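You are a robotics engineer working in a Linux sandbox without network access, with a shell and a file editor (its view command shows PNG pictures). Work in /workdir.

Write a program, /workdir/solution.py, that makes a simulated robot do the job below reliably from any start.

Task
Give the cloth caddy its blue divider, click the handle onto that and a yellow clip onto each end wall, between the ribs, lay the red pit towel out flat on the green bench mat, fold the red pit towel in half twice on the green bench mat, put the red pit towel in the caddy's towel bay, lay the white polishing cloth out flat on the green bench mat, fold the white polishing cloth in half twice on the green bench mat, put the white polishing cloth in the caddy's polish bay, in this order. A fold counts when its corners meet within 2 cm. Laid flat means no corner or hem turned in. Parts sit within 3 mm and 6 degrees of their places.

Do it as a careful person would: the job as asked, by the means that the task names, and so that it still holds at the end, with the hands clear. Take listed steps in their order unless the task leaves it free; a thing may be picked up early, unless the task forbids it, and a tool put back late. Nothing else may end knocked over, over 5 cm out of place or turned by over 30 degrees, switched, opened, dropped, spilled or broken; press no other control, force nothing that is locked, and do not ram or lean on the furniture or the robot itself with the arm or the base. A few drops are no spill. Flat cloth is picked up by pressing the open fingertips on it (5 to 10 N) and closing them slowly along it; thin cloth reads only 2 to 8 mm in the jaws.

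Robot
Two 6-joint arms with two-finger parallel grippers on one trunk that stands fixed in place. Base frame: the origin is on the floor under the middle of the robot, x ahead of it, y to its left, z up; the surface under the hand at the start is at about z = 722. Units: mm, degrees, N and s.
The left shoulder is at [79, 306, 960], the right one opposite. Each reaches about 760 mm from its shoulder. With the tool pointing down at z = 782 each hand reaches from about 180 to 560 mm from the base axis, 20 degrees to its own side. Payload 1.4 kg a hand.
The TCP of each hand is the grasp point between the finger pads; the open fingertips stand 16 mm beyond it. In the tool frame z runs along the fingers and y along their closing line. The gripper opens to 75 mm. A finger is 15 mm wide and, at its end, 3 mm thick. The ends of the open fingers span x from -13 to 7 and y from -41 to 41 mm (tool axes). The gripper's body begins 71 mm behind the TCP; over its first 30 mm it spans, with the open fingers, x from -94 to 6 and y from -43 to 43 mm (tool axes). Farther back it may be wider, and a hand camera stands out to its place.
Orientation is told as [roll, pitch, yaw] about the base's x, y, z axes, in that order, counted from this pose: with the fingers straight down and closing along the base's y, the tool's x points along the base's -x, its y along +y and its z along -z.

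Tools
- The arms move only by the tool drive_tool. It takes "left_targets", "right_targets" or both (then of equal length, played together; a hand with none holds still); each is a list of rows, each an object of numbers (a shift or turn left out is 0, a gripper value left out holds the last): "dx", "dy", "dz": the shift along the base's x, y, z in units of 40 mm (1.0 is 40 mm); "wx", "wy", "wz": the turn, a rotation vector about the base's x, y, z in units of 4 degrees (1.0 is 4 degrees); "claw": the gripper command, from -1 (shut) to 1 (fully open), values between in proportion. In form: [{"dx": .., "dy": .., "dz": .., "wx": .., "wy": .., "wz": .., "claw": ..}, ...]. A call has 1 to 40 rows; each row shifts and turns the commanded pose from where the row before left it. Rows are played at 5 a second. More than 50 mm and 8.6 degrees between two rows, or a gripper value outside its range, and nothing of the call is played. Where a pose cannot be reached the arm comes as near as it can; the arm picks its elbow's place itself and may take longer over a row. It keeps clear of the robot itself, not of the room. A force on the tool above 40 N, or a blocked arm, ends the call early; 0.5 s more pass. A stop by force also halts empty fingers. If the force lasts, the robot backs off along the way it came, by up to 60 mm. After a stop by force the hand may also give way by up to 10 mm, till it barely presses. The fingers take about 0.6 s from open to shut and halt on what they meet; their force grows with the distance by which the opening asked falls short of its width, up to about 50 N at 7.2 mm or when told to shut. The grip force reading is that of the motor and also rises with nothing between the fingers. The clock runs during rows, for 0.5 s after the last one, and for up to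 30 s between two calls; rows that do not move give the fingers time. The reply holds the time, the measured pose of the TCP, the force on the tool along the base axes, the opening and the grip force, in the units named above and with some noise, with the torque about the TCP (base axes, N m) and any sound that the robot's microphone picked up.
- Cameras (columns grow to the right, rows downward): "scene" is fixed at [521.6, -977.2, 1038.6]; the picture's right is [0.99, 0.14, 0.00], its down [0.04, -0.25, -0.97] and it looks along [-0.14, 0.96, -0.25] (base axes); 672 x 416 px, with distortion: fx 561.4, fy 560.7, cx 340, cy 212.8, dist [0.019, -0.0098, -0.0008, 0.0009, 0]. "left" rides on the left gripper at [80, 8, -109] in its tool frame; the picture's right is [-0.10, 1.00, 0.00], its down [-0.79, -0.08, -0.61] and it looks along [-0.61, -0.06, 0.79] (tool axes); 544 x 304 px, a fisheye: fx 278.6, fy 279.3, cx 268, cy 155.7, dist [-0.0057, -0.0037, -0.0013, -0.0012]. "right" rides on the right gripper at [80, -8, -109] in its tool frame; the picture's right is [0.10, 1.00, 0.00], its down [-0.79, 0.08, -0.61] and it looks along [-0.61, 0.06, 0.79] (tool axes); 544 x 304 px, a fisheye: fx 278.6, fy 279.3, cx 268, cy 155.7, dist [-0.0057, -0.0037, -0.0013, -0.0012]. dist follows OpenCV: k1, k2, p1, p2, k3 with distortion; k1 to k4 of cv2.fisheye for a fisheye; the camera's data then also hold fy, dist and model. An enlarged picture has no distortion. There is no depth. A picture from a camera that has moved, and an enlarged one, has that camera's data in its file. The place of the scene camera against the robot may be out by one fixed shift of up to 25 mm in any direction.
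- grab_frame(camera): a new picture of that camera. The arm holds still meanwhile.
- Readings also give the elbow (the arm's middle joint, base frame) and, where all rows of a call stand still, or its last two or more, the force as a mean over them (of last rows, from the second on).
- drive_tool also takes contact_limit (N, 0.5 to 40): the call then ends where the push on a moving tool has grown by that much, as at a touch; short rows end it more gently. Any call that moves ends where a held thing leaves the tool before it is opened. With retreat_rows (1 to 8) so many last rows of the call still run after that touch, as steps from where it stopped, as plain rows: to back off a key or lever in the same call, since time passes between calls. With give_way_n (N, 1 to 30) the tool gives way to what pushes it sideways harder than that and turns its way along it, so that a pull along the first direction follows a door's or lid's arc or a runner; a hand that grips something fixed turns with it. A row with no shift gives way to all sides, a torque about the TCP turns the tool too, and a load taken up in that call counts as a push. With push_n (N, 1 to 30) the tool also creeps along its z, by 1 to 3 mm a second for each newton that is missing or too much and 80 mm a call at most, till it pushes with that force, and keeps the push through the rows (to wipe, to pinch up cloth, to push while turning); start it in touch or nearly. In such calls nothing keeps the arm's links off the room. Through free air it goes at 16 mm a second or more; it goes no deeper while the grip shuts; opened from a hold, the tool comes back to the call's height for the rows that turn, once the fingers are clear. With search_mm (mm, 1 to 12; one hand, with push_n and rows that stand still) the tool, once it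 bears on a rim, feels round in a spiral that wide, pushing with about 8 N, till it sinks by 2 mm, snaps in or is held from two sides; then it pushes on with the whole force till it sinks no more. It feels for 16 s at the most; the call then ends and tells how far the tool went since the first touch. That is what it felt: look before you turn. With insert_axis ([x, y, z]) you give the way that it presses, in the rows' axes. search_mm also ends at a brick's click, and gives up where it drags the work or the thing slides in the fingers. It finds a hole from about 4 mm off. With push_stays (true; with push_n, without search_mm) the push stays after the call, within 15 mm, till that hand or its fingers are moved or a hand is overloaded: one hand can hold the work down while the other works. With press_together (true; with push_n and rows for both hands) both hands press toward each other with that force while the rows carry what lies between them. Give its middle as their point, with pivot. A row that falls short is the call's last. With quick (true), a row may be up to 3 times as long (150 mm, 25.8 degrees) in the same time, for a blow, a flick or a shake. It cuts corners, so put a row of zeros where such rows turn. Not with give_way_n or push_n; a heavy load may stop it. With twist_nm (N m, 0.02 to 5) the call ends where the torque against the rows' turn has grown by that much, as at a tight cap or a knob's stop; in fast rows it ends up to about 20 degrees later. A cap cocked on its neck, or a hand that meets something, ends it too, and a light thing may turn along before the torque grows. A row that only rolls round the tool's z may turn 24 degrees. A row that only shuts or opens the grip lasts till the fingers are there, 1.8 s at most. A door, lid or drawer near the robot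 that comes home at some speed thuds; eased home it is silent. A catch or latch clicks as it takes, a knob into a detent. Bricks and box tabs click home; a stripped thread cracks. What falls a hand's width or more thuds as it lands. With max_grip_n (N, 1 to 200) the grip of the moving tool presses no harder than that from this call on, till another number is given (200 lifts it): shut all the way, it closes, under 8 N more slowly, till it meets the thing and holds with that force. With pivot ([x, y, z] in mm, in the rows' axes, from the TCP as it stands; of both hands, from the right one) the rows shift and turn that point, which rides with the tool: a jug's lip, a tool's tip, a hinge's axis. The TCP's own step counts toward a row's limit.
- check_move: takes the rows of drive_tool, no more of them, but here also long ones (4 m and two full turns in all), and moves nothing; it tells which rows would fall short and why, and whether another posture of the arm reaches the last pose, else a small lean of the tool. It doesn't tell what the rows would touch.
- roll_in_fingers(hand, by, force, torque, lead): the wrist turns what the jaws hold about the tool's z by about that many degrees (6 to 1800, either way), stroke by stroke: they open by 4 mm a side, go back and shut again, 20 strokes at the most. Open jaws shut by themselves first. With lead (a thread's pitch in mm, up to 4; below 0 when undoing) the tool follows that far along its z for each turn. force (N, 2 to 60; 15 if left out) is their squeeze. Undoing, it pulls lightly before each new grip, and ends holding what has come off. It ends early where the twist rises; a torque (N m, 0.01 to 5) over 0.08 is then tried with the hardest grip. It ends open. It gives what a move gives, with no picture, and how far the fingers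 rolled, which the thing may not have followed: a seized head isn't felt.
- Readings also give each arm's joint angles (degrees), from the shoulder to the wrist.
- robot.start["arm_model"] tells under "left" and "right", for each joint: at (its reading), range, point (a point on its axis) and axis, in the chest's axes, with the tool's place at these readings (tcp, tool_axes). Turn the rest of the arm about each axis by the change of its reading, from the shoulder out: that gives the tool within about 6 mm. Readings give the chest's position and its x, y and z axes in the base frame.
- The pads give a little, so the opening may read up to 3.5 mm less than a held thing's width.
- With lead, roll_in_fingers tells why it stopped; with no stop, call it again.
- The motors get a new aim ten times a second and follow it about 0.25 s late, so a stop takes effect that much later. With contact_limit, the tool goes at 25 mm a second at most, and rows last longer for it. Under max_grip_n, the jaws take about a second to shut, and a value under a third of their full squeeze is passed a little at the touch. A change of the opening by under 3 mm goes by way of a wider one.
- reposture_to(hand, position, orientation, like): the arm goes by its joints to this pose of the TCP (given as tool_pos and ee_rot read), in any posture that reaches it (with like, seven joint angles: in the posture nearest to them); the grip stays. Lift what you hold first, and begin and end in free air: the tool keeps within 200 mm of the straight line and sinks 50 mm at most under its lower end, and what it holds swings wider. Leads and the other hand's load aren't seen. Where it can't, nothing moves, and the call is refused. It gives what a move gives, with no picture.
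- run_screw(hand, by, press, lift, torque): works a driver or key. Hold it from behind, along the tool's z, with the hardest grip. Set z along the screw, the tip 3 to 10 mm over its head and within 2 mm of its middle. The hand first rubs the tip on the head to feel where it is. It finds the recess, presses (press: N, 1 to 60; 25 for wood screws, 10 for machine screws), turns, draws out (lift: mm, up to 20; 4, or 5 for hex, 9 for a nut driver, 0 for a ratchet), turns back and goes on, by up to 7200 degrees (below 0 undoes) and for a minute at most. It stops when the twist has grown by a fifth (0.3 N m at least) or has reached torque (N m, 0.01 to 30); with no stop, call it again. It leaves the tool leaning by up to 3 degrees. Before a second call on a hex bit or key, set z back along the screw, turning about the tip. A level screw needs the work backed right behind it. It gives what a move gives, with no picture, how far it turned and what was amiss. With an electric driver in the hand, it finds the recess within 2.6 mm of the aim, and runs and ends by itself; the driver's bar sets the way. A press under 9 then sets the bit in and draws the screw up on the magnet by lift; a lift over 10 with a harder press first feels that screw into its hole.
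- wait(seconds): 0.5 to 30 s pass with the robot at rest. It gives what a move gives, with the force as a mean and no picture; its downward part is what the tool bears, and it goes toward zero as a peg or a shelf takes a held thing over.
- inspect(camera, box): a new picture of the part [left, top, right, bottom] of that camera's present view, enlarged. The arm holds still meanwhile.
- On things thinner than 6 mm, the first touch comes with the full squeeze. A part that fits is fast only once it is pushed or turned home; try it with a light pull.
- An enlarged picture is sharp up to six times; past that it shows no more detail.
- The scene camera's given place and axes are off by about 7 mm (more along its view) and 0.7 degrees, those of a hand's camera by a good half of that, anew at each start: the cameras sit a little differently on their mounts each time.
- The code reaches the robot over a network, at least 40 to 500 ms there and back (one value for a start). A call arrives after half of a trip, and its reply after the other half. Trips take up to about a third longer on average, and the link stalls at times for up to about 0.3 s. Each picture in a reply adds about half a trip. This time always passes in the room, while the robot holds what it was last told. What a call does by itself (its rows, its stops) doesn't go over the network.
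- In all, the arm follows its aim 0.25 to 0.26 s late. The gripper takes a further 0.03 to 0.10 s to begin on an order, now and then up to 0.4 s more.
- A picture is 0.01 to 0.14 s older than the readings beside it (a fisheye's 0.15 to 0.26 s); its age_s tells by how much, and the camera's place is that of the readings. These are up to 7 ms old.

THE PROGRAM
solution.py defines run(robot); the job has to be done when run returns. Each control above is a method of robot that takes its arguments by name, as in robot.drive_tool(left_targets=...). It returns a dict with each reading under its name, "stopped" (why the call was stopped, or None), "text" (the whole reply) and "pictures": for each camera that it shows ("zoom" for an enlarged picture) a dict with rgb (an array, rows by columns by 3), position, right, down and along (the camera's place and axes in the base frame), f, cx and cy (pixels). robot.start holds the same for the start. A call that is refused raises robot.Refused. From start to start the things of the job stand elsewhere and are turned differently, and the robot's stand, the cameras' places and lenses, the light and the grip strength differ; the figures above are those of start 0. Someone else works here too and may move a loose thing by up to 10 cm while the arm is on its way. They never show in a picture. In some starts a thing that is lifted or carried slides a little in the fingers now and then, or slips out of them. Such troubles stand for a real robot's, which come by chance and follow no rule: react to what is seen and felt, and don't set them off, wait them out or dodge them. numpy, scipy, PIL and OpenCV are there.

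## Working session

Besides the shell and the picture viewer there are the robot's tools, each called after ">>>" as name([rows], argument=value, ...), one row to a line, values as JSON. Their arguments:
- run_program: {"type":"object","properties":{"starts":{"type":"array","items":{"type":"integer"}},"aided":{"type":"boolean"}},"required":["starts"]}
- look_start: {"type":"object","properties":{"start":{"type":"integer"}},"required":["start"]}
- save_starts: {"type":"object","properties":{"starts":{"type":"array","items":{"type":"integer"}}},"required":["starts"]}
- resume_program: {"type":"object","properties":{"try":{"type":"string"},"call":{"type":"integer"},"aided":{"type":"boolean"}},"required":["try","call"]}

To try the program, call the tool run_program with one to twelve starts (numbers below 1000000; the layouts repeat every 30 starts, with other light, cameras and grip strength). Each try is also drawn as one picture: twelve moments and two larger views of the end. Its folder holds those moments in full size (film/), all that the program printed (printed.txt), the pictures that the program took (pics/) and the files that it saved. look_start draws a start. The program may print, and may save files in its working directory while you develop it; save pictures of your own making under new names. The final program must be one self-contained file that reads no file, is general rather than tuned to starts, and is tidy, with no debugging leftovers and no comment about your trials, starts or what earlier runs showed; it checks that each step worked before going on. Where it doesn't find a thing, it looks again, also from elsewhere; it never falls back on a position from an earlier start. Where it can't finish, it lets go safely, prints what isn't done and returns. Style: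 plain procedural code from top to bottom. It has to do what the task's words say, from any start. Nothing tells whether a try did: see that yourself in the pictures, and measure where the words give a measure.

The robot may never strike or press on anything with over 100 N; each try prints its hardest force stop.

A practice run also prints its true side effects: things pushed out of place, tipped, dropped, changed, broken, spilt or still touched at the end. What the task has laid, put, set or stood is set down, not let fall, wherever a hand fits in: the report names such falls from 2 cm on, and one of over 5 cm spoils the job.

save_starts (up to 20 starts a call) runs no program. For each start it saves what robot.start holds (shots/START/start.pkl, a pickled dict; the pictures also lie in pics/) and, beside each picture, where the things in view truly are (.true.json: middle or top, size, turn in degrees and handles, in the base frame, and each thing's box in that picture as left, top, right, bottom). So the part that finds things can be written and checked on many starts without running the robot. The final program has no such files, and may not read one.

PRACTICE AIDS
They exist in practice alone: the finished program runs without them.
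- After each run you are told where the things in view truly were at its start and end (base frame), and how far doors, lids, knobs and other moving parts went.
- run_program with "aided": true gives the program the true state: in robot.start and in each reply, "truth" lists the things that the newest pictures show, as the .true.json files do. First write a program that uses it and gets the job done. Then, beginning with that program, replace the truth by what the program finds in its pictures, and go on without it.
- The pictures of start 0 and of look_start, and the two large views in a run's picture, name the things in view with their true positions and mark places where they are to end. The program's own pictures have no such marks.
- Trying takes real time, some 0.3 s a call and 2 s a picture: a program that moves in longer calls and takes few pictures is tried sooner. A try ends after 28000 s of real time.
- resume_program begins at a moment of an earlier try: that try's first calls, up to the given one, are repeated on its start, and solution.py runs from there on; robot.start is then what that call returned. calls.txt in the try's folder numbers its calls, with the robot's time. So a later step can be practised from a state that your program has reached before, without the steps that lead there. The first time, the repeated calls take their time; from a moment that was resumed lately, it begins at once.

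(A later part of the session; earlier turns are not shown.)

```bash
cd /workdir; sed -n 521,1003p src/d_cloth.py
```

```text
        cost, pinches = best_pair(*options)
        merit *= np.exp(-max(0, cost - 4) / 14) if pinches else 0
        if merit > best[0]:
            best = merit, pinches
            note('pair', merit, cost, left['id'], right['id'])
    return best[1]


def stretch(middle, rotations, width, widest):
    """Draws the hands apart until the cloth between them is taut. Gives their distance then."""
    across = frame('mat')[1][:, 1]
    for _ in range(9):
        width = min(width + 26, widest)
        carry_cloth({hand: (middle + SIDE[hand] * across * width / 2, rotations[hand]) for hand in SIDE}, 9)
        play()
        apart = length(tips('left') - tips('right'))
        if apart < width - 11 or width == widest or not all(has_cloth(hand) for hand in SIDE):
            break
    return apart


def spread(cloth, shape, pinches):
    """Lifts the cloth by two tips, stretches it between the hands and lays it on the mat. Gives the side that was held, if it was a hem.

    Springy cloth is turned over, so that the pinched hem ends on top and flips open."""
    left, right = (pinch['tip'] for pinch in pinches)
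    ahead, across = frame('mat')[1][:, 0], frame('mat')[1][:, 1]
    swing = yaw(bearing(across) - bearing(left - right))
    away = (swing @ (pinches[0]['inward'] + pinches[1]['inward']) @ ahead < -0.2) != cloth['springy']
    way = ahead if away else -ahead
    if not pinch_up(pinches):
        return None
    rotations = {pinch['hand']: swing @ pinch['pose'][1] for pinch in pinches}
    width, slack = length(tips('left') - tips('right')), cloth['side'] - length(left - right)
    if shape['open'] > 0.7 and slack < 12:
        width += min(slack, 4)
    else:
        width, middle = max(120, width - 8), work_spot() - 30 * way + 280 * UP
        shift_hands(SIDE, np.clip(shape['middle'] - (left + right) / 2, -50, 50) * FLAT + 130 * UP)
        carry_cloth({hand: (middle + SIDE[hand] * across * width / 2, rotations[hand]) for hand in SIDE})
        width = stretch(middle, rotations, width, cloth['side'] + 30) - 2
    inset = np.mean([abs(swing @ (pinch['inner'] - pinch['tip']) @ ahead) for pinch in pinches])
    note('spread', width, inset, 'away', away, round(bearing(left - right)))
    if not all(has_cloth(hand) for hand in SIDE):
        put_back(list(SIDE))
        return None
    if width > cloth['side'] + 6:
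        ends = {hand: (work_spot() + yaw(15) @ (SIDE[hand] * across * width / 2 - 60 * ahead) + 22 * UP, yaw(15) @ rotations[hand]) for hand in SIDE}
        if lay(ends, -yaw(15) @ ahead, 0.8 * cloth['side'], 30):
            drop_cloth(list(SIDE), 36, -12 * ahead)
        return None
    middle = on_mat(np.clip((430 if away else 412) - frame('mat')[0][0], -24, 24), 5, 20) + way * (cloth['side'] / 2 - inset - 10)
    if not lay({hand: (middle + SIDE[hand] * across * width / 2, rotations[hand]) for hand in SIDE}, way, cloth['side'] - inset, 65):
        return None
    note_held('placed', pinches)
    drop_cloth(list(SIDE), 32, 28 * way)
    return 1 + 2 * away if width > 205 else None


def wipes(hand, start, stroke):
    """The ways to press the shut fingertips on a point and draw them by a stroke, each with its cost."""
    found, shape, boxes = [], upper_hand(hand, 0), obstacles()
    for angle in outward(hand, start) + np.array([0, 45, 70, 90, 110, 135]):
        for touch in touches(hand, start - 2 * yaw(angle)[:, 0], start + 2 * yaw(angle)[:, 0]):
            cost, beyond = (strain(hand, shifted(touch['pose'], stroke + more * unit(stroke)), shape, boxes)[0] for more in (0, 22))
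            if cost < 120:
                found.append(dict(touch, stroke=stroke, cost=touch['cost'] + cost / 30 + np.sqrt(beyond) / 5))
    return found


def choose_wipes(starts, strokes):
    """The wipes for one or two strokes. Where two hands don't fit, the strokes are shortened, or else one hand works in the middle."""
    left = int((starts[-1] - starts[0]) @ [-0.4, 1, 0] > 0)
    for share in (1, 0.75, 0.55) if len(starts) == 2 else ():
        _, pair = best_pair(wipes('left', starts[left], share * strokes[left]), wipes('right', starts[1 - left], share * strokes[1 - left]))
        if pair:
            return pair
    hands = SIDE if local(frame('mat'), starts[0])[1] > MAT[1] / 2 else ['right']
    return sorted((touch for hand in hands for touch in wipes(hand, starts.mean(0), strokes.mean(0))), key=lambda touch: touch['cost'])[:1]


def draw_along(starts, strokes, force=3.5):
    """Presses on the cloth at one or two points and draws it by a stroke at each. A hand that sticks eases its pressure."""
    chosen = choose_wipes(np.array(starts), np.broadcast_to(strokes * FLAT, np.shape(starts)))
    strokes = {touch['hand']: touch['stroke'] for touch in chosen}
    note_wipe(chosen)
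    if not chosen or not approach(chosen):
        return
    shift_hands(strokes, -11 * UP, 5, push=-force * UP)
    play()
    ends = {hand: tips(hand) + stroke + 0.7 * force * unit(stroke) for hand, stroke in strokes.items()}
    before = dict.fromkeys(strokes, np.inf)
    for attempt in range(10):
        rests, aims = {hand: (ends[hand] - tips(hand)) * FLAT for hand in strokes}, {}
        note_stroke(attempt, rests, strokes)
        for hand, rest in rests.items():
            lag, left = (place(goal(hand), TIP) - tips(hand)) * FLAT, rest @ unit(strokes[hand])
            if left > 2 + 0.04 * length(strokes[hand]):
                ends[hand] += UP * (before[hand] - left < min(8, left / 2))
                before[hand], S['push'][hand] = left, force * (0.9 * unit(strokes[hand]) - UP)
                aims[hand] = at_height(tips(hand) + (lag + rest) * min(1, 52 / length(lag + rest)), ends[hand][2]), goal(hand)[1]
        if aims:
            carry_cloth(aims, 11)
        if not aims or not play():
            break
    for hand in strokes:
        relax(hand)
    shift_hands(strokes, 10 * UP)
    shift_hands(strokes, 40 * UP, 25)
    play()


def shortfalls(cloth, shape):
    """The open cloth's corners, and for each side its outward direction and by how much it may be turned in."""
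    outline = shape['outline']
    corners = outermost(shape, four_sides(shape)[0])
    angle = wrap(cv2.minAreaRect(np.float32(outline[:, :2]))[2], 90)
    normals = np.array([yaw(angle + quarter)[:, 0] for quarter in (90, 180, 270, 0)])
    reaches, marks = outline @ normals.T, length(outline - corners[:, None]).argmin(1)
    hems = [np.roll(reaches[:, side], -marks[side])[:(marks[(side + 1) % 4] - marks[side]) % len(outline) + 1] for side in range(4)]
    narrowness = np.maximum(0, cloth['side'] - 2 - reaches.max(0) - np.roll(reaches.max(0), 2))
    return corners, normals, reaches.max(0) - [hem.min() for hem in hems] + narrowness


def room_beyond(shape, way, overhang):
    """How far the cloth can be drawn along a way before its hem overhangs the mat by so much or leaves the hands' reach."""
    room = MAT[:2] @ np.abs(way[:2]) / 2 / np.abs(way[:2]).sum() + overhang - ((shape['outline'] - on_mat(0, 0)) @ way).max()
    return min(room, shape['outline'][:, 0].min() - 250) if way[0] < -0.7 else room


def pull_out(cloth, shape, side, least):
    """Draws the cloth by the corners of one side, at least so far and on toward the middle of the mat. That pulls ridges out."""
    corners = outermost(shape, four_sides(shape)[0])
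    ends, others, way = corners[[side, (side + 1) % 4]], corners[[side - 1, side - 2]], frame('mat')[1] @ yaw(90 + 90 * side)[:, 0]
    starts = [pinch_point(shape, corner, np.zeros(3), 13) for corner in ends]
    if all(start is not None for start in starts):
        along, now = np.cross(UP, way), ends @ way
        line = max(now.mean() + least, work_spot() @ way + cloth['side'] / 2, (others @ way).max() + cloth['side'] + 6)
        shifts = np.maximum(min(line, now.max() + room_beyond(shape, way, 14 if least else -2)) - now, 3)
        across = np.clip((work_spot() - ends.mean(0)) @ along, -shifts.min() / 3, shifts.min() / 3)
        slack = np.clip(cloth['side'] + 1 - length(ends[1] - ends[0]), 0, 24)
        draw_along(starts, np.outer(shifts, way) + np.outer([across - slack / 2, across + slack / 2], along))


def push_in(shape, side, gap, distance):
    """Draws the cloth inward from behind a hem. That unrolls the hem if it is tucked under, and leaves a ridge to be pulled out."""
    corners = outermost(shape, four_sides(shape)[0])
    ends, others = corners[[side, (side + 1) % 4]], corners[[side - 1, side - 2]]
    inward = unit((others - ends).sum(0))
    starts = (ends + (gap + 42) * unit(others - ends) + 20 * unit(ends[::-1] - ends)) * FLAT + MAT_TOP * UP
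    draw_along(starts, distance * inward)


def tidy(cloth, shape, suspicion):
    """Works on the side of the open cloth that seems most turned in, and suspects that side less afterwards."""
    _, normals, gaps = shortfalls(cloth, shape)
    side = np.argmax(gaps + suspicion)
    distance, suspicion[side] = np.clip(2 * gaps[side] + 14, 30, 80), -8
    room = room_beyond(shape, -normals[side], 14)
    note('tidy', gaps, side, distance, room)
    if room > 0.9 * distance:
        pull_out(cloth, shape, (side + 2) % 4, min(room, distance + 10))
    else:
        push_in(shape, side, gaps[side], distance)
    shape = see_cloth(cloth, work_spot())
    if not lies_flat(cloth, shape):
        _, normals, gaps = shortfalls(cloth, shape)
        note('tidy back', gaps)
        pull_out(cloth, shape, side, 0)
        shape = see_cloth(cloth, work_spot())
    return shape


def unevenness(cloth, shape):
    """How far the outline is from that of the flat cloth: up to 1 with no corner or hem turned in."""
    corners, stray = four_sides(shape)
    points = outermost(shape, corners)
    sharpness = [max([bend for bend, point in zip(bends(shape['outline'], 12), shape['outline']) if length(point - corner) < 6]) for corner in points]
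    note('uneven', sides_of(points), length(points[:2] - points[2:]), np.array(sharpness))
    return max((1 - shape['open']) / 0.05, stray / 11, (cloth['side'] - sides_of(points).min()) / 12, (90 - min(sharpness)) / 28)


def on_the_mat(shape):
    return (np.abs(local(frame('mat'), shape['outline'])[:, :2]) < MAT[:2] / 2 + 5).all()


def lies_flat(cloth, shape, limit=1):
    return shape['open'] > 0.9 and on_the_mat(shape) and unevenness(cloth, shape) < limit


def nearly_flat(cloth, shape):
    """Whether the cloth lies open and about square on the mat, so that drawing it along may do the rest."""
    if shape['open'] < 0.8 or length((shape['middle'] - on_mat(0, 0)) * FLAT) > 80:
        return False
    corners, normals, gaps = shortfalls(cloth, shape)
    return gaps.max() < 52 and abs(bearing(normals[3])) < 18 and four_sides(shape)[1] < 24


def misplacement(shape):
    """The side by which to draw the open cloth toward its working place, or None if it lies near enough."""
    x, y, _ = work_spot() - shape['middle']
    excess = np.array([y - 24, -x - 24, -y - 14, x - 30])
    return excess.argmax() if excess.max() > 0 else None


def lay_flat(cloth, shape):
    """Works on the cloth until it lies open and flat on the mat. Gives its map."""
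    suspicion, tidied, stalled, before = np.zeros(4), 0, 0, 0
    for attempt in range(16):
        if lies_flat(cloth, shape, 1 + 0.12 * tidied):
            if misplacement(shape) is None:
                return shape
            pull_out(cloth, shape, misplacement(shape), 0)
            shape = see_cloth(cloth, work_spot())
            continue
        note_attempt(attempt, shape)
        if tidied < 3 and nearly_flat(cloth, shape):
            shape, tidied = tidy(cloth, shape, suspicion), tidied + 1
            continue
        stalled = stalled + 1 if shape['open'] < min(before + 0.06, 0.62) else 0
        tidied, before, near = 0, shape['open'], work_spot()
        pinches = stalled < 2 and choose_corners(cloth, shape)
        if pinches:
            suspicion = 8.0 * (np.arange(4) == spread(cloth, shape, pinches))
        elif length(shape['middle'] - work_spot()) > 210:
            pull_in(cloth, shape)
            near, before = (2 * near + shape['middle']) / 3, 0
        else:
            drag_out(cloth, shape)
            before = 0
        shape = see_cloth(cloth, near)
    raise RuntimeError(f"the {cloth['name']} would not lie flat")


# ---------------------------------------------------------------- folding and stowing

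def top_pinches(hand, point, jaws, inward):
    """The ways to pinch up a ridge at a point, with the jaws closing about along a line. A leaning hand reaches in farther."""
    found = []
    for off in range(-20, 21, 10):
        half = yaw(off) @ jaws * 28
        for touch in touches(hand, point - half, point + half):
            shift = 8 * touch['pose'][1][:, 2] * FLAT
            found.append(dict(touch, pose=shifted(touch['pose'], shift), balls=touch['balls'] + shift + 1.2 * half,
                              cost=touch['cost'] + (off / 12) ** 2, inward=inward, shift=0))
    return found


def edge_point(shape, point, inward):
    """Where a line through a point enters the cloth's outline."""
    edge = shape['outline'][np.abs((shape['outline'] - point) @ np.cross(inward, UP)) < 32]
    return point + inward * np.percentile((edge - point) @ inward, 25) if len(edge) else point


def first_fold(cloth, shape, middle, way):
    """Pinches up both ends of the open cloth's middle line, lifts till the halves hang together, and lays them down along a way.

    Tells whether the hands got hold of it."""
    corners = outermost(shape, four_sides(shape)[0])
    ends = np.array([corners[0] + corners[1], corners[2] + corners[3]]) / 2
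    line, options = unit(ends[0] - ends[1]), []
    ahead, swing = np.cross(line, UP), yaw(wrap(bearing(way) + 90 - bearing(line), 180))
    for hand, end, beyond, inset in zip(SIDE, ends, cloth['aim'], (9, 11)):
        inward = -SIDE[hand] * line
        point = at_height(edge_point(shape, end + beyond * ahead, inward) + inset * inward, MAT_TOP + cloth['layer'])
        options.append(top_pinches(hand, point, ahead, inward))
    pinches = best_pair(*options)[1]
    if not pinches or not pinch_up(pinches, True):
        return False
    half, drop = length(tips('left') - tips('right')) / 2 + 0.5, cloth['side'] / 2 - pinches[0]['gap'] / 2 + 4
    lead = middle + way * (drop - cloth['side'] / 4) + (8 + 2 * cloth['layer']) * UP
    shift_hands(SIDE, (drop - 10) * UP, 22)
    if lay({pinch['hand']: (lead + SIDE[pinch['hand']] * half * swing @ line, swing @ pinch['pose'][1]) for pinch in pinches}, way, drop + 3, 60):
        note_held('placed', pinches)
        drop_cloth(list(SIDE), 22 + 2 * cloth['layer'], 30 * way)
    return True


def square_up(cloth, middle, ahead):
    """Draws the top hem of the once folded cloth onto the bottom one. Gives the map and both hems, or None if their corners won't meet."""
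    for attempt in range(5):
        shape = see_cloth(cloth, middle + 30 * ahead, 2)
        if not 0.44 < shape['open'] < 0.66 or four_sides(shape, ahead)[1] > 40 or sides_of(four_sides(shape, ahead)[0])[3] < 220:
            return None
        top, bottom = hems(look_closer(shape, shape['middle'] + 45 * ahead, 160), shape, cloth, ahead)
        note_hems(cloth, top, bottom, shape)
        along = unit(top[1] - top[0])
        out = np.cross(along, UP)
        strokes = (bottom - top) * FLAT - np.dot(cloth['skew'], [out, along])
        if length(strokes).max() < 8.5 + 2 * attempt and length(bottom - top).max() < 17:
            return shape, top, bottom
        if attempt < 4:
            back, astray = strokes @ out < -4, length(strokes) > min(7, length(strokes).max() - 1)
            starts = top + np.outer([14, -14], along) - np.outer(np.where(back, 80, 16), out) + 0.5 * cloth['layer'] * UP
            strokes = strokes + 3 * unit(strokes) if cloth['springy'] else strokes * (1 - 0.3 * back[:, None])
            draw_along(starts[astray], strokes[astray], 1.8)
    return None


def edge_pinches(hand, point, inward, thickness, depth=56):
    """The ways to pinch up all layers at a point of the outline."""
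    outer, inner = at_height(point - 6 * inward, MAT_TOP), at_height(point + depth * inward, MAT_TOP + V['slope'] * thickness)
    return [dict(touch, inward=inward, shift=V['shift'], force=8) for touch in touches(hand, inner, outer)]


def comb(cloth, end, way):
    """Sweeps the open fingertips just over folded cloth toward a point of its loose end, which lays over what still stands up."""
    start, half = at_height(end - 60 * way, MAT_TOP + 4 * cloth['layer'] + V['comb']), 36 * np.cross(UP, way)
    touch = cheapest(cloth, touches('right', start - half, start + half))
    plan('right', raised(touch['pose'], 45), touch['gap'])
    hover('right', touch['pose'], 14)
    play()
    dip('right', tips('right')[2] - start[2], 2)
    shift_hands(['right'], 62 * way, 10)
    shift_hands(['right'], 50 * UP, 25)
    play()


def fold_over(cloth, shape, way):
    """Pinches up both layers at one end of the strip and carries them over to the other end. Tells whether it got that far."""
    corners, _ = four_sides(shape, way)
    moving, staying = unit(corners[1] - corners[2]), unit(corners[0] - corners[3])
    start, target = edge_point(shape, corners[2] + V['grasp'] * moving, way), edge_point(shape, corners[3] + (V['grasp'] - 6 + cloth['layer']) * staying, -way)
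    way = unit(target - start)
    twist = np.clip(wrap(bearing(staying) - bearing(moving - 2 * (moving @ way) * way)), -8, 8)
    pinch = cheapest(cloth, edge_pinches('right', start, way, 2 * cloth['layer'], V['depth']))
    if not pinch_up([pinch], True):
        return False
    start = at_height(tips('right'), MAT_TOP + 6)
    end = at_height(target - cloth['bite'] * way, MAT_TOP + 22 + 2 * cloth['layer'])
    for angle in np.radians([30, 60, 90, 120, 150, 180]):
        share = (1 - np.cos(angle)) / 2
        carry_cloth({'right': (start + share * (end - start) + 0.37 * length(end - start) * np.sin(angle) * UP,
                               yaw(twist * share) @ turn(np.cross(UP, way) * 50 * share) @ upright(pinch['pose'][1]))}, 20)
    if not carried(['right']):
        return False
    note_held('placed', [pinch], tips('right') - end)
    drop_cloth(['right'], away=40 * way)
    note_stack(cloth, 'fold')
    if not cloth['springy']:
        comb(cloth, target - (V['grasp'] - 54) * staying, way)
    return True


def close_up(cloth, way, below):
    """Draws the flap of the twice folded cloth over the two corners below it. Gives the map and how far apart the four corners lie."""
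    inward = np.cross(UP, way)
    for attempt in range(4):
        shape = see_cloth(cloth, at_height(below[0] + 56 * (inward - way), MAT_TOP), 4)
        corners, stray = four_sides(shape, way)
        if not 0.22 < shape['open'] < 0.33 or stray > 16:
            return shape, np.inf
        points = np.r_[loose_corners(look_closer(shape, (corners[3] + shape['middle']) / 2, 95), shape, cloth, way), below] * FLAT
        gap = length(points[:, None] - points).max()
        second = points[1] if ((points[1] - points[3:]) @ way).min() > 3 else points[0] + (6 + 2 * cloth['layer']) * way
        stroke = points[3:].mean(0) - (points[0] + second) / 2
        note_stack(cloth, 'seen', shape, points, gap, stroke)
        if gap < 16 + attempt or attempt == 3 or length(stroke) < 3 + attempt or cloth['springy'] and stroke @ way < -7:
            break
        start = points[0] + 34 * inward - (26 if stroke @ way > -4 else 60) * way
        draw_along([at_height(start, MAT_TOP + 3.5 * cloth['layer'])], stroke + 3 * cloth['springy'] * unit(stroke), 1.5)
    return shape, gap


def fold_twice(cloth, shape):
    """Folds the flat cloth in half twice. Gives its map and how far apart its corners lie then."""
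    away, way = frame('mat')[1][:, 0], -frame('mat')[1][:, 1]
    middle = on_mat(np.clip(410 - frame('mat')[0][0], -60, 25), 8)
    note_fold(cloth)
    for _ in range(2) if first_fold(cloth, shape, middle, away) else ():
        strip = square_up(cloth, middle, -away)
        if not strip:
            break
        shape, top, bottom = strip
        note_stack(cloth, 'strip')
        if fold_over(cloth, shape, way):
            return close_up(cloth, way, np.array([bottom[1], top[1] - 3 * way]))
    return see_cloth(cloth, middle), np.inf


def lay_and_fold(cloth):
    """Lays the cloth flat and folds it, afresh until its corners meet. Gives its map."""
    shape = see_cloth(cloth, on_mat(70, -250))
    for limit in (19, 20, 22, 24, 27):
        shape, gap = fold_twice(cloth, lay_flat(cloth, shape))
        if gap < limit:
            print(f"The {cloth['name']} is folded; its corners measure {gap:.0f} mm apart, give or take 5.")
            return shape
        if shape['open'] < 0.7:
            drag_out(cloth, shape, on_mat(-120, -160))
            shape = see_cloth(cloth, work_spot())
    raise RuntimeError(f"the corners of the {cloth['name']} would not meet")


def stow(cloth, shape, way, bay):
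    """Pinches up the folded cloth by its loose edges and lays it into its bay. Way: from the last fold to the loose edges."""
    corners, _ = four_sides(shape, way)
    middle, options, thickness = corners.mean(0), [], 4 * cloth['layer']
    inward = unit(corners[1] + corners[2] - corners[0] - corners[3])
    for hand in SIDE:
        found = edge_pinches(hand, edge_point(shape, corners[3] + V['hold'] * unit(corners[0] - corners[3]), inward), inward, thickness)
        for side in (1, -1):
            for pinch in sorted((pinch for pinch in found if pinch['side'] == side), key=lambda pinch: pinch['cost'])[:4:3]:
                for quarter in (0, 90, -90, 180):
                    swing = yaw(quarter + wrap(bearing(frame('caddy')[1][:, 0]) - bearing(corners[0] - corners[1]), 90))
                    end = bay + swing @ ((pinch['inner'] - middle) * FLAT) + (12 + 0.7 * thickness) * UP, swing @ pinch['pose'][1]
                    if length(turn_vector(leaning(hand, *end)[1] @ end[1].T)) < 50:
                        poses, cost = roomy({hand: end}, 50, False)
                        cost += length(turn_vector(end[1].T @ poses[hand][1]) * [1, 1, 2]) / 3
                        options.append((cost + abs(quarter) / 30 + 3 * pinch['cost'], pinch, end, -swing @ inward))
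    if not options:
        raise RuntimeError(f"the folded {cloth['name']} lies out of reach")
    cost, pinch, (point, rotation), onward = min(options, key=lambda option: option[0])
    if not pinch_up([pinch]):
        return
    hand = pinch['hand']
    drop = ((corners - tips(hand)) @ inward).max()
    point, top = point + np.clip((pinch['inner'] - tips(hand)) @ inward, -5, 12) * onward, TABLE + drop + 110
    note('stow', cost, hand, onward, drop)
    shift_hands([hand], 0.8 * drop * UP + 0.3 * drop * inward, 20)
    shift_hands([hand], (top - place(goal(hand), TIP)[2]) * UP)
    carry_cloth({hand: (at_height(point - onward * (drop - 25), top), rotation)}, 28)
    if not carried([hand]):
        return
    for back, height, step in ((drop - 25, drop + 40, 20), (drop + 6, drop + 12, 14), (drop - 30, drop - 16, 14), (-6, 0, 14)):
        carry_cloth({hand: (at_height(point - onward * back, max(FLOOR + height, point[2])), rotation)}, step)
    play()
    smooth_out(pinch, onward, FLOOR + 6 + 0.5 * thickness, 0, 0.25)


def see_bay(cloth):
    """Looks into the cloth's bay. Gives the share of its floor that the cloth covers, and the points of its rim that the cloth hangs over."""
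    park('right')
    travel('left', sight_pose('left', bay_of(cloth), 290, slant=0.1), 75)
    stagger()
    view = look('left')
    loosen('caddy', 3)
    locate(view, 20, least=0.35)
    bay, axes = bay_of(cloth), frame('caddy')[1]
    shows = tint(view, cloth['colour']) > 0
    if cloth['colour'] == 'white':  # it is warmer and brighter than the caddy
        rgb = cv2.blur(view['rgb'], (5, 5))
        looks = np.dstack([(rgb[..., 0] - rgb[..., 2]) / (rgb.mean(2) + 10), rgb.mean(2)])
        caddy = looks[shows & cover(view, place(frame('caddy'), box_corners([170, 178, 44], [BAY['towel'] * V.get('other', 1), 0, TABLE + 22])))]
        shows &= (looks > np.median(caddy, 0) * [1, 1.1] + [0.05, 0]).all(2)
    shows = cv2.morphologyEx(np.float32(shows), cv2.MORPH_OPEN, np.ones((9, 9)))
    grid = ground(np.zeros(3), 92, 4) @ axes.T
    beyond = np.abs(grid @ axes).max(2)
    rim = (bay + (RIM - FLOOR) * UP + grid)[beyond > 90]
    note_bay(view, shows, rim)
    return np.nanmean(sample(shows, project(view, bay + 3 * cloth['layer'] * UP + grid))[beyond < 82]), rim[sample(shows, project(view, rim[None]))[0] > 0.5]


def bay_of(cloth):
    return place(frame('caddy'), [BAY[cloth['bay']], 0, FLOOR])


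def settle(cloth):
    """Draws the stowed cloth off the rim of its bay, where it hangs over that. Tells whether it lies in the bay."""
    for attempt in range(4):
        share, over = see_bay(cloth)
        note('bay', share, len(over))
        if share < 0.15 or len(over) < 4 or attempt == 3:
            break
        inward = unit((bay_of(cloth) - over.mean(0)) * FLAT)
        draw_along([bay_of(cloth) - 20 * inward + 3.5 * cloth['layer'] * UP], 32 * inward, 3)
    if share >= 0.15 and len(over) > 30:
        raise RuntimeError(f"the {cloth['name']} hangs out of its bay")
    return share >= 0.15


def put_away(cloth):
    """Lays a cloth out, folds it and puts it into its bay. If it doesn't get there, begins again."""
    for _ in range(3):
        stow(cloth, lay_and_fold(cloth), -frame('mat')[1][:, 1], bay_of(cloth))
        note_stack(cloth, 'stowed')
        if settle(cloth):
            return
    raise RuntimeError(f"the {cloth['name']} could not be put into its bay")


# ---------------------------------------------------------------- the job
```

```bash
cd /workdir; cat src/y_begin.py src/z_run.py src/e14.py src/e15.py src/dbg.py build.sh mk.sh cl.sh
```

```text
def begin(robot):
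    S.clear()
    S.update(robot=robot, reply=robot.start, command={}, goal={}, lead={}, trim={}, push={}, fitted=[], aside=[], held={}, snaps=0, squeeze=200, adrift=set(),
             queue={hand: [] for hand in SIDE}, calibration=np.r_[ARM_GUESS, ARM_GUESS, np.zeros(6)],
             covariance=np.diag(np.r_[ARM_SPREAD, ARM_SPREAD, np.ones(6)] ** 2))
    S['claw'] = {hand: opening(hand) for hand in SIDE}
    S['mount'] = {hand: compose(invert(reading(hand)), picture_pose(robot.start['pictures'][hand])) for hand in SIDE}
    S['lens'] = {key: robot.start['pictures']['right'][key] for key in ('f', 'cx', 'cy')}
    for hand in SIDE:
        forget_command(hand)


def let_everything_go():
    """Sets down on the mat whatever the hands still hold, and takes them clear."""
    S['queue'] = {hand: [] for hand in SIDE}
    for hand in SIDE:
        relax(hand)
    play()
    for carry in list(S['held'].values()):
        set_down(dict(carry, target=(on_mat(0, 80, carry['size'][2] / 2), carry['target'][1])))
    holding = [hand for hand in SIDE if has_cloth(hand)]
    if holding:
        put_back(holding)
    for hand in SIDE:
        park(hand)
        play()


def run(robot):
    begin(robot)
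    undone = ['fit the divider', 'fit the handle', 'fit the near clip', 'fit the far clip']
    undone += [f"lay out, fold and stow the {cloth['name']}" for cloth in (TOWEL, POLISHER)]
    try:
        survey()
        clear_way()
        change_to('right')
        calibrate_on('right', 'caddy', [(190, -20, 40)], False)
        for hand, name, end in (('right', 'divider', 0), ('left', 'handle', 0), ('left', 'clip', -1), ('left', 'clip', 1)):
            mount(hand, name, end)
            note('===== mounted', name, S['reply']['time_s'])
            undone.pop(0)
        S['squeeze'] = 22
        for cloth in (TOWEL, POLISHER):
            put_away(cloth)
            undone.pop(0)
        print('The caddy is assembled and both cloths are in their bays.')
    except (RuntimeError, ValueError, IndexError, cv2.error, robot.Refused) as trouble:
        note_trouble()
        print(f"Stopped: {trouble}. Not done: {', '.join(undone)}.")
    let_everything_go()
LIMIT=2250
class Late(Exception): pass
def late(t):
    if time.time()-T0>t or S['reply']['time_s']>t*.5: raise Late()
def draw(n,shape):
    late(1850);log('--- op',n,S['reply']['time_s'])
def do(cloth):
    V.update(draw=draw);S['cloth']=cloth;S['squeeze']=22;shape=see_cloth(cloth,on_mat(70,-250));red=cloth['springy'];w=-frame('mat')[1][:,1];ch=lambda *a:a[RNG.integers(len(a))]
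    for round_ in range(6):
        shape=lay_flat(cloth,shape);log('FLAT');late(2000)
        if red: V.update(shift=ch(1,1.3),slope=ch(.45,.7),grasp=56);cloth['bite']=ch(46,52)+6*(V['shift']>1)
        else: V.update(shift=1,slope=.45,grasp=ch(56,70),depth=ch(56,42),comb=ch(8,3));cloth['bite']=43-.8*(56-V['depth'])
        shape,gap=fold_twice(cloth,shape);log('GAP',float(gap))
        if gap<45 or MOCK:
            late(2120);V.update(shift=1,hold=ch(35,65,95) if red else ch(32,55),slope=ch(.45,.7));real=time.time()-T0>1500 or MOCK and round_
            log('===== stow',S['reply']['time_s'],V['hold'],V['slope'],real)
            if real:
                if not red: cloth['bay']='towel';V['other']=-1
                stow(cloth,shape,w,bay_of(cloth));note_stack(cloth,'stowed');log('SETTLE',settle(cloth));note_stack(cloth,'settled');return
            b=on_mat(np.clip(410-frame('mat')[0][0],-60,25),-40,0);stow(cloth,shape,w,b);shape=see_cloth(cloth,b,4);note_stack(cloth,'stowed');log('VIRTUAL',(shape['middle']-b)[:2],(shape['outline']-b).min(0)[:2],(shape['outline']-b).max(0)[:2])
        late(1800);log('===== unfold',S['reply']['time_s'])
        if shape['open']<.7: drag_out(cloth,shape,on_mat(-120,-160));shape=see_cloth(cloth,work_spot())
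def main(robot):
    begin(robot);survey()
    S['holder']=((on_mat(190,75,30),np.eye(3)),np.array([30.,180,64]))
    S['fitted']=[((np.array([0,0,746.]),yaw(90)),PLATE),((np.array([0,0,777.]),yaw(90)),TAB),((np.array([0,0,788.]),yaw(90)),SIZE['handle'])]
    try: do(POLISHER if START%2 else TOWEL)
    except Late: log('LATE')
LIMIT=720
def main(robot):
    begin(robot);survey();log('===== surveyed',S['reply']['time_s'])
    try:
        clear_way();change_to('right');calibrate_on('right', 'caddy', [(190, -20, 40)], False)
        for h,n,e in(('right','divider',0),('left','handle',0),('left','clip',-1),('left','clip',1)):
            log('=====',n,e,S['reply']['time_s']);mount(h,n,e)
    finally:
        S['queue']={h:[] for h in SIDE};change_to('left');travel('left',sight_pose('left',at_height(frame('caddy')[0],FLOOR),330,0,10),75);look('left');note_scene()
        for n,e in(('divider',0),('handle',0),('clip',-1),('clip',1)): note_truth('FINAL',n,compose(invert(frame('caddy')),seat_of(n,e)),0)
import pickle, time, os, threading, traceback, sys
cv2.setNumThreads(1)
np.set_printoptions(suppress=True,linewidth=200,precision=1,floatmode='fixed')
LOG=[];VIEWS=[];TRUTH={};T0=time.time()
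START=int(os.getcwd().split('start')[-1].split('_')[0])
def log(*a):
    with open('log.txt','a') as f: print(len(LOG),*[round(x,2) if isinstance(x,float) else {k:round(float(y),2) for k,y in x.items()} if isinstance(x,dict) else x for x in a],file=f)
class Spy:
    def __init__(s,robot): s.r=robot;s.start=robot.start;s.Refused=robot.Refused;s.note(robot.start)
    def note(s,r):
        for n in {t['name'] for t in r.get('truth',[])}: TRUTH[n]=[t for t in r['truth'] if t['name']==n]
    def __getattr__(s,name):
        def f(**k):
            t=time.time();r=getattr(s.r,name)(**k);s.note(r)
            d={a:b for a,b in r.items() if a!='pictures'}
            who='>'.join(x.name for x in traceback.extract_stack()[:-1] if x.name in globals() and x.name not in('run','main','play','look'))
            LOG.append((name,k,d,dict(S['command']),who,time.time()-t,{h:goal(h) for h in SIDE},S['calibration'].copy()))
            if 'left_tool_pos' in r:
                x=[l for l in r['text'].split('\n') if l and not l.startswith(('left_','right_','chest','time','left joints','right joints','stops so'))]
                if x and not all('mean' in l for l in x): log('TEXT',who,x)
            return r
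        return f
def note(*a): log(*a)
NAMES={'clip':'yellow label clip','handle':'carrying handle','divider':'blue divider'}
def true_part(name,near):
    c=TRUTH['cloth caddy'][0];C=(np.array(c['centre'])*FLAT,yaw(c['yaw']+90))
    t=min(TRUTH[NAMES[name]],key=lambda t:length(local(C,t['centre'])-near))
    return local(C,t['centre']),t['yaw']-c['yaw']-90,t.get('tilt')
def note_part(views,name,pose,share):
    for v in views: v.setdefault('parts',[]).append((name,pose))
    q=compose(invert(frame('caddy')),pose);x=[q[0]]
    if NAMES[name] in TRUTH: p,a,t=true_part(name,q[0]);x=['err',q[0]-p,wrap(bearing(q[1][:,0])-a,180),'tilt',t,np.degrees(np.arccos(min(1,q[1][2,2])))]
    log('fit',name,share,*x)
def note_truth(what,name,seat,felt):
    x=[]
    if NAMES[name] in TRUTH: p,a,t=true_part(name,seat[0]);x=['true',p-seat[0],wrap(a-90,180),t]
    log(what,name,'felt',felt,*x)
def note_carries(cs):
    for c in cs: log('carry',c['hand'],c['name'],'cost',c['cost'],'w',c['width'],'tilt',np.degrees(np.arcsin(-c['grip'][1][2,0])),place(c['grip'],TIP),c['target'][0])
_look=look
def look(hand,box=AHEAD):
    v=_look(hand,box);v['call']=len(LOG);v['who']=LOG[-1][4];v['gap']=opening(hand);v['tools']={h:tool(h) for h in SIDE}
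    flush();VIEWS.append(v);return v
def flush():
    for i,v in enumerate(VIEWS):
        if 'rgb' in v and i<len(VIEWS)-2: VIEWS[i]={a:b for a,b in v.items() if a not in('rgb','hidden')}
    if VIEWS: VIEWS[-1].setdefault('cal',S['calibration'].copy())
def dump():
    flush();pickle.dump((LOG,[{a:b for a,b in v.items() if a not in('rgb','hidden')} for v in VIEWS],{k:v for k,v in S.items() if k not in('robot','reply')}),open('log.pkl','wb'))
def run(robot):
    def dog(): log('WATCHDOG'); dump(); os._exit(3)
    t=threading.Timer(LIMIT,dog); t.daemon=True; t.start()
    try: main(Spy(robot))
    except Exception: log('EXC',traceback.format_exc()[-700:])
    finally: log('END sim',S['reply']['time_s'],'real',time.time()-T0,'cpu',time.process_time()); dump(); t.cancel()
def offset(): return frame('mat')[0]-np.array(TRUTH['green bench mat'][0]['top'])*FLAT if 'green bench mat' in TRUTH else frame('caddy')[0]-np.array(TRUTH['cloth caddy'][0]['centre'])*FLAT
def own(cloth): return np.array(TRUTH[cloth['name']][0]['own_corners'])+offset()
def note_cloth(cloth,what):
    S['robot'].grab_frame(camera='scene');log_cloth(cloth,what)
def log_cloth(cloth,what):
    t=TRUTH[cloth['name']][0];c=own(cloth)
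    log(what,'open',t['lies_open'],'top',t['top_z'],'own',(c-on_mat(0,0)).round().astype(int).tolist(),'d',[int(length((c[i]-c[j])*FLAT)) for i,j in((0,1),(1,2),(2,3),(3,0),(0,2),(1,3))])
def note_shape(cloth,shape):
    S['cloth']=cloth;c,s=four_sides(shape);shape['view']['cloth']=dict(cloth,own=own(cloth),outline=shape['outline'],truth=TRUTH[cloth['name']][0]);shape['view']['pinches']=S['pinched']=[]
    log('SHAPE',shape['open'],shape['whole'],'stray',float(s),sides_of(c));log_cloth(cloth,'  true')
RNG=np.random.default_rng(START)
def rel(p): return (np.array(p)-on_mat(0,0)).round().astype(int).tolist()
def note_pressed(*a): pass
def note_scene(): S['robot'].grab_frame(camera='scene')
def note_pinch(what,ps):
    if what=='shut': S['pinched']+=[(p['inner'],p['outer']) for p in ps]
    for p in ps:
        h=p['hand'];o=unit((p['outer']-p['inner'])*FLAT);d=tips(h)-p['inner']
        if what=='shut': log(what,h,'open',opening(h),'tilt',round(np.degrees(np.arccos(min(1,-p['pose'][1][2,2])))),'dir',round(bearing(o)),'off',np.array([d@o,np.cross(o,d)[2],tips(h)[2]-724]),'Fz',S['reply'][h+'_wrist_force'][2],S['reply'][h+'_grasp_force'])
    if what!='shut': log(what,[opening(p['hand']) for p in ps],rel(own(S['cloth'])))
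def note_held(what,ps,*a): log(what,[(rel(tips(p['hand'])),opening(p['hand'])) for p in ps],'own',rel(own(S['cloth'])),*a)
def note_tips(cloth,ts):
    c=own(cloth)
    for t in ts:
        d=length((c-t['point'])*FLAT);t['id']=int(d.argmin()) if d.min()<24 else -1
    log('tips',[(t['id'],round(float(t['likeness']),1)) for t in ts])
def note_pair(a,b):
    return V.get('oracle',0)*((a['id']>=0)+(b['id']>=0)+2*(min(a['id'],b['id'])>=0 and (a['id']-b['id'])%2)-1)
def note_style(p,line):
    o=unit(p['outer']-p['inner']);w={'along':line,'across':np.cross(line,UP),'diag':p['inward'],'trans':np.cross(p['inward'],UP)}[V['style']]
    return 5*(1-(o@w)**2)
def note_attempt(n,shape):
    if 'draw' in V: V['draw'](n,shape)
def restore(robot,run,call):
    L,_,st=pickle.load(open(f'/workdir/runs/{run}/log.pkl','rb'));S.clear();S.update(st);e=L[call-1]
    k=max(i for i in range(call) if 'left_tool_pos' in L[i][2])
    for x in L[:call]: robot.note(x[2])
    S.update(robot=robot,reply=L[k][2],command=dict(e[3]),calibration=e[7].copy(),queue={h:[] for h in SIDE},pinched=[],held={})
    S['reply']=robot.wait(seconds=0.5)
    for h in SIDE:
        c=S['command'][h];forget_command(h);S['command'][h]=c;S['claw'][h]=opening(h)
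def oc(cloth): return np.array(TRUTH[cloth['name']][0]['own_corners'])
def note_wipe(ps):
    S['pinched']+=[(p['inner'],p['inner']+p['stroke']) for p in ps];log('wipe',[(p['hand'][0],rel(p['inner'])[:2],p['stroke'][:2].round().tolist(),round(np.degrees(np.arccos(min(1,-p['pose'][1][2,2]))))) for p in ps])
def gaps_now(cloth,n):
    c=oc(cloth);d=length((c[:,None]-c)*FLAT)
    return d.max() if n==2 else min(max(d[0,1],d[2,3]),max(d[1,2],d[3,0]))
def note_stroke(n,rests,strokes): log('  rest',n,*[np.array([rests[h]@unit(strokes[h]),np.cross(unit(strokes[h]),rests[h])[2],tips(h)[2]-724]) for h in rests])
MOCK='mock' in os.getcwd()
def note_trouble(): log('TROUBLE',traceback.format_exc()[-600:])
def note_bay(view,shows,rim): view['bay']=(np.packbits(shows>0),rim,own(S['cloth']))
def note_fold(cloth):
    V['T']=list(np.argsort(own(cloth)[:,0])[:2]);log('===== fold',cloth['colour'],S['reply']['time_s'],cloth['aim'])
def note_hems(cloth,top,bot,shape):
    u=unit((top[1]-top[0])*FLAT);B=np.c_[np.cross(u,UP),u];o=own(cloth);est=(bot-top)@B
    T=sorted(V['T'],key=lambda i:o[i]@u);Bo=sorted(set(range(4))-set(T),key=lambda i:o[i]@u);V['order']=[Bo[1],T[1],T[0],Bo[0]]
    if MOCK: V['mockn']=V.get('mockn',0)+1;top[:]=bot-np.outer([[25,12],[-15,5],[0,0]][(V['mockn']-1)%3],B[:,0])
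    log('HEMS est',*est,'true',*((o[Bo]-o[T])@B))
def note_stack(cloth,what,shape=None,points=None,gap=0,stroke=None):
    w=-frame('mat')[1][:,1];o=own(cloth)[V['order']];B=np.c_[w,np.cross(w,UP)];f=lambda P:''.join('(%d,%d)'%tuple(p) for p in (np.reshape(P,(-1,3))@B).round());x=[]
    if what=='strip': log('===== fold2',S['reply']['time_s'],cloth['bite'],{k:V[k] for k in('grasp','depth','shift','comb','slope')});return
    if shape: shape['view']['cloth']['order']=list(V['order']);x=['est %d'%gap,f(points-o[0]),'stroke',f(stroke)]
    log('STACK',what,'gap',round(gaps_now(cloth,2)),f(o[1:]-o[0]),'z',(o[:,2]-724).round().astype(int),TRUTH[cloth['name']][0]['lies_open'],*x)
if MOCK:
    _plan=plan
    def plan(hand,pose=None,claw=None,step=35,rows=None,push=None): _plan(hand,pose,claw,step,rows,None if S['held'] else push)
#!/bin/bash
# ./build.sh e3  -> experiment ; ./build.sh -> final
cd /workdir/src
if [ -n "$1" ]; then cat [a-d]_*.py y_*.py dbg.py $1.py > ../solution.py; else cat [a-d]_*.py y_*.py z_*.py > ../solution.py; fi
#!/bin/bash
# mock runs on two cores
a=();b=();i=0;for s in "$@"; do if ((i%2)); then b+=($s); else a+=($s); fi; i=$((i+1)); done
timeout 560 python3 mock.py "${a[@]}" > /tmp/m1.txt 2>&1 &
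timeout 560 python3 mock.py "${b[@]}" > /tmp/m2.txt 2>&1; wait; cat /tmp/m1.txt /tmp/m2.txt | cut -c1-520
#!/bin/bash
# compact cloth log
grep -v "locate\|fingertips\| lifted \|hardest press" runs/$1/log.txt | sed -e 's/ hand out of reach, approached as far as the arm can: row [0-9]* (/ OOR /g; s/the arm would meet the //g; s/lay_flat>//; s/, /,/g' | cut -c1-${2:-150}
```

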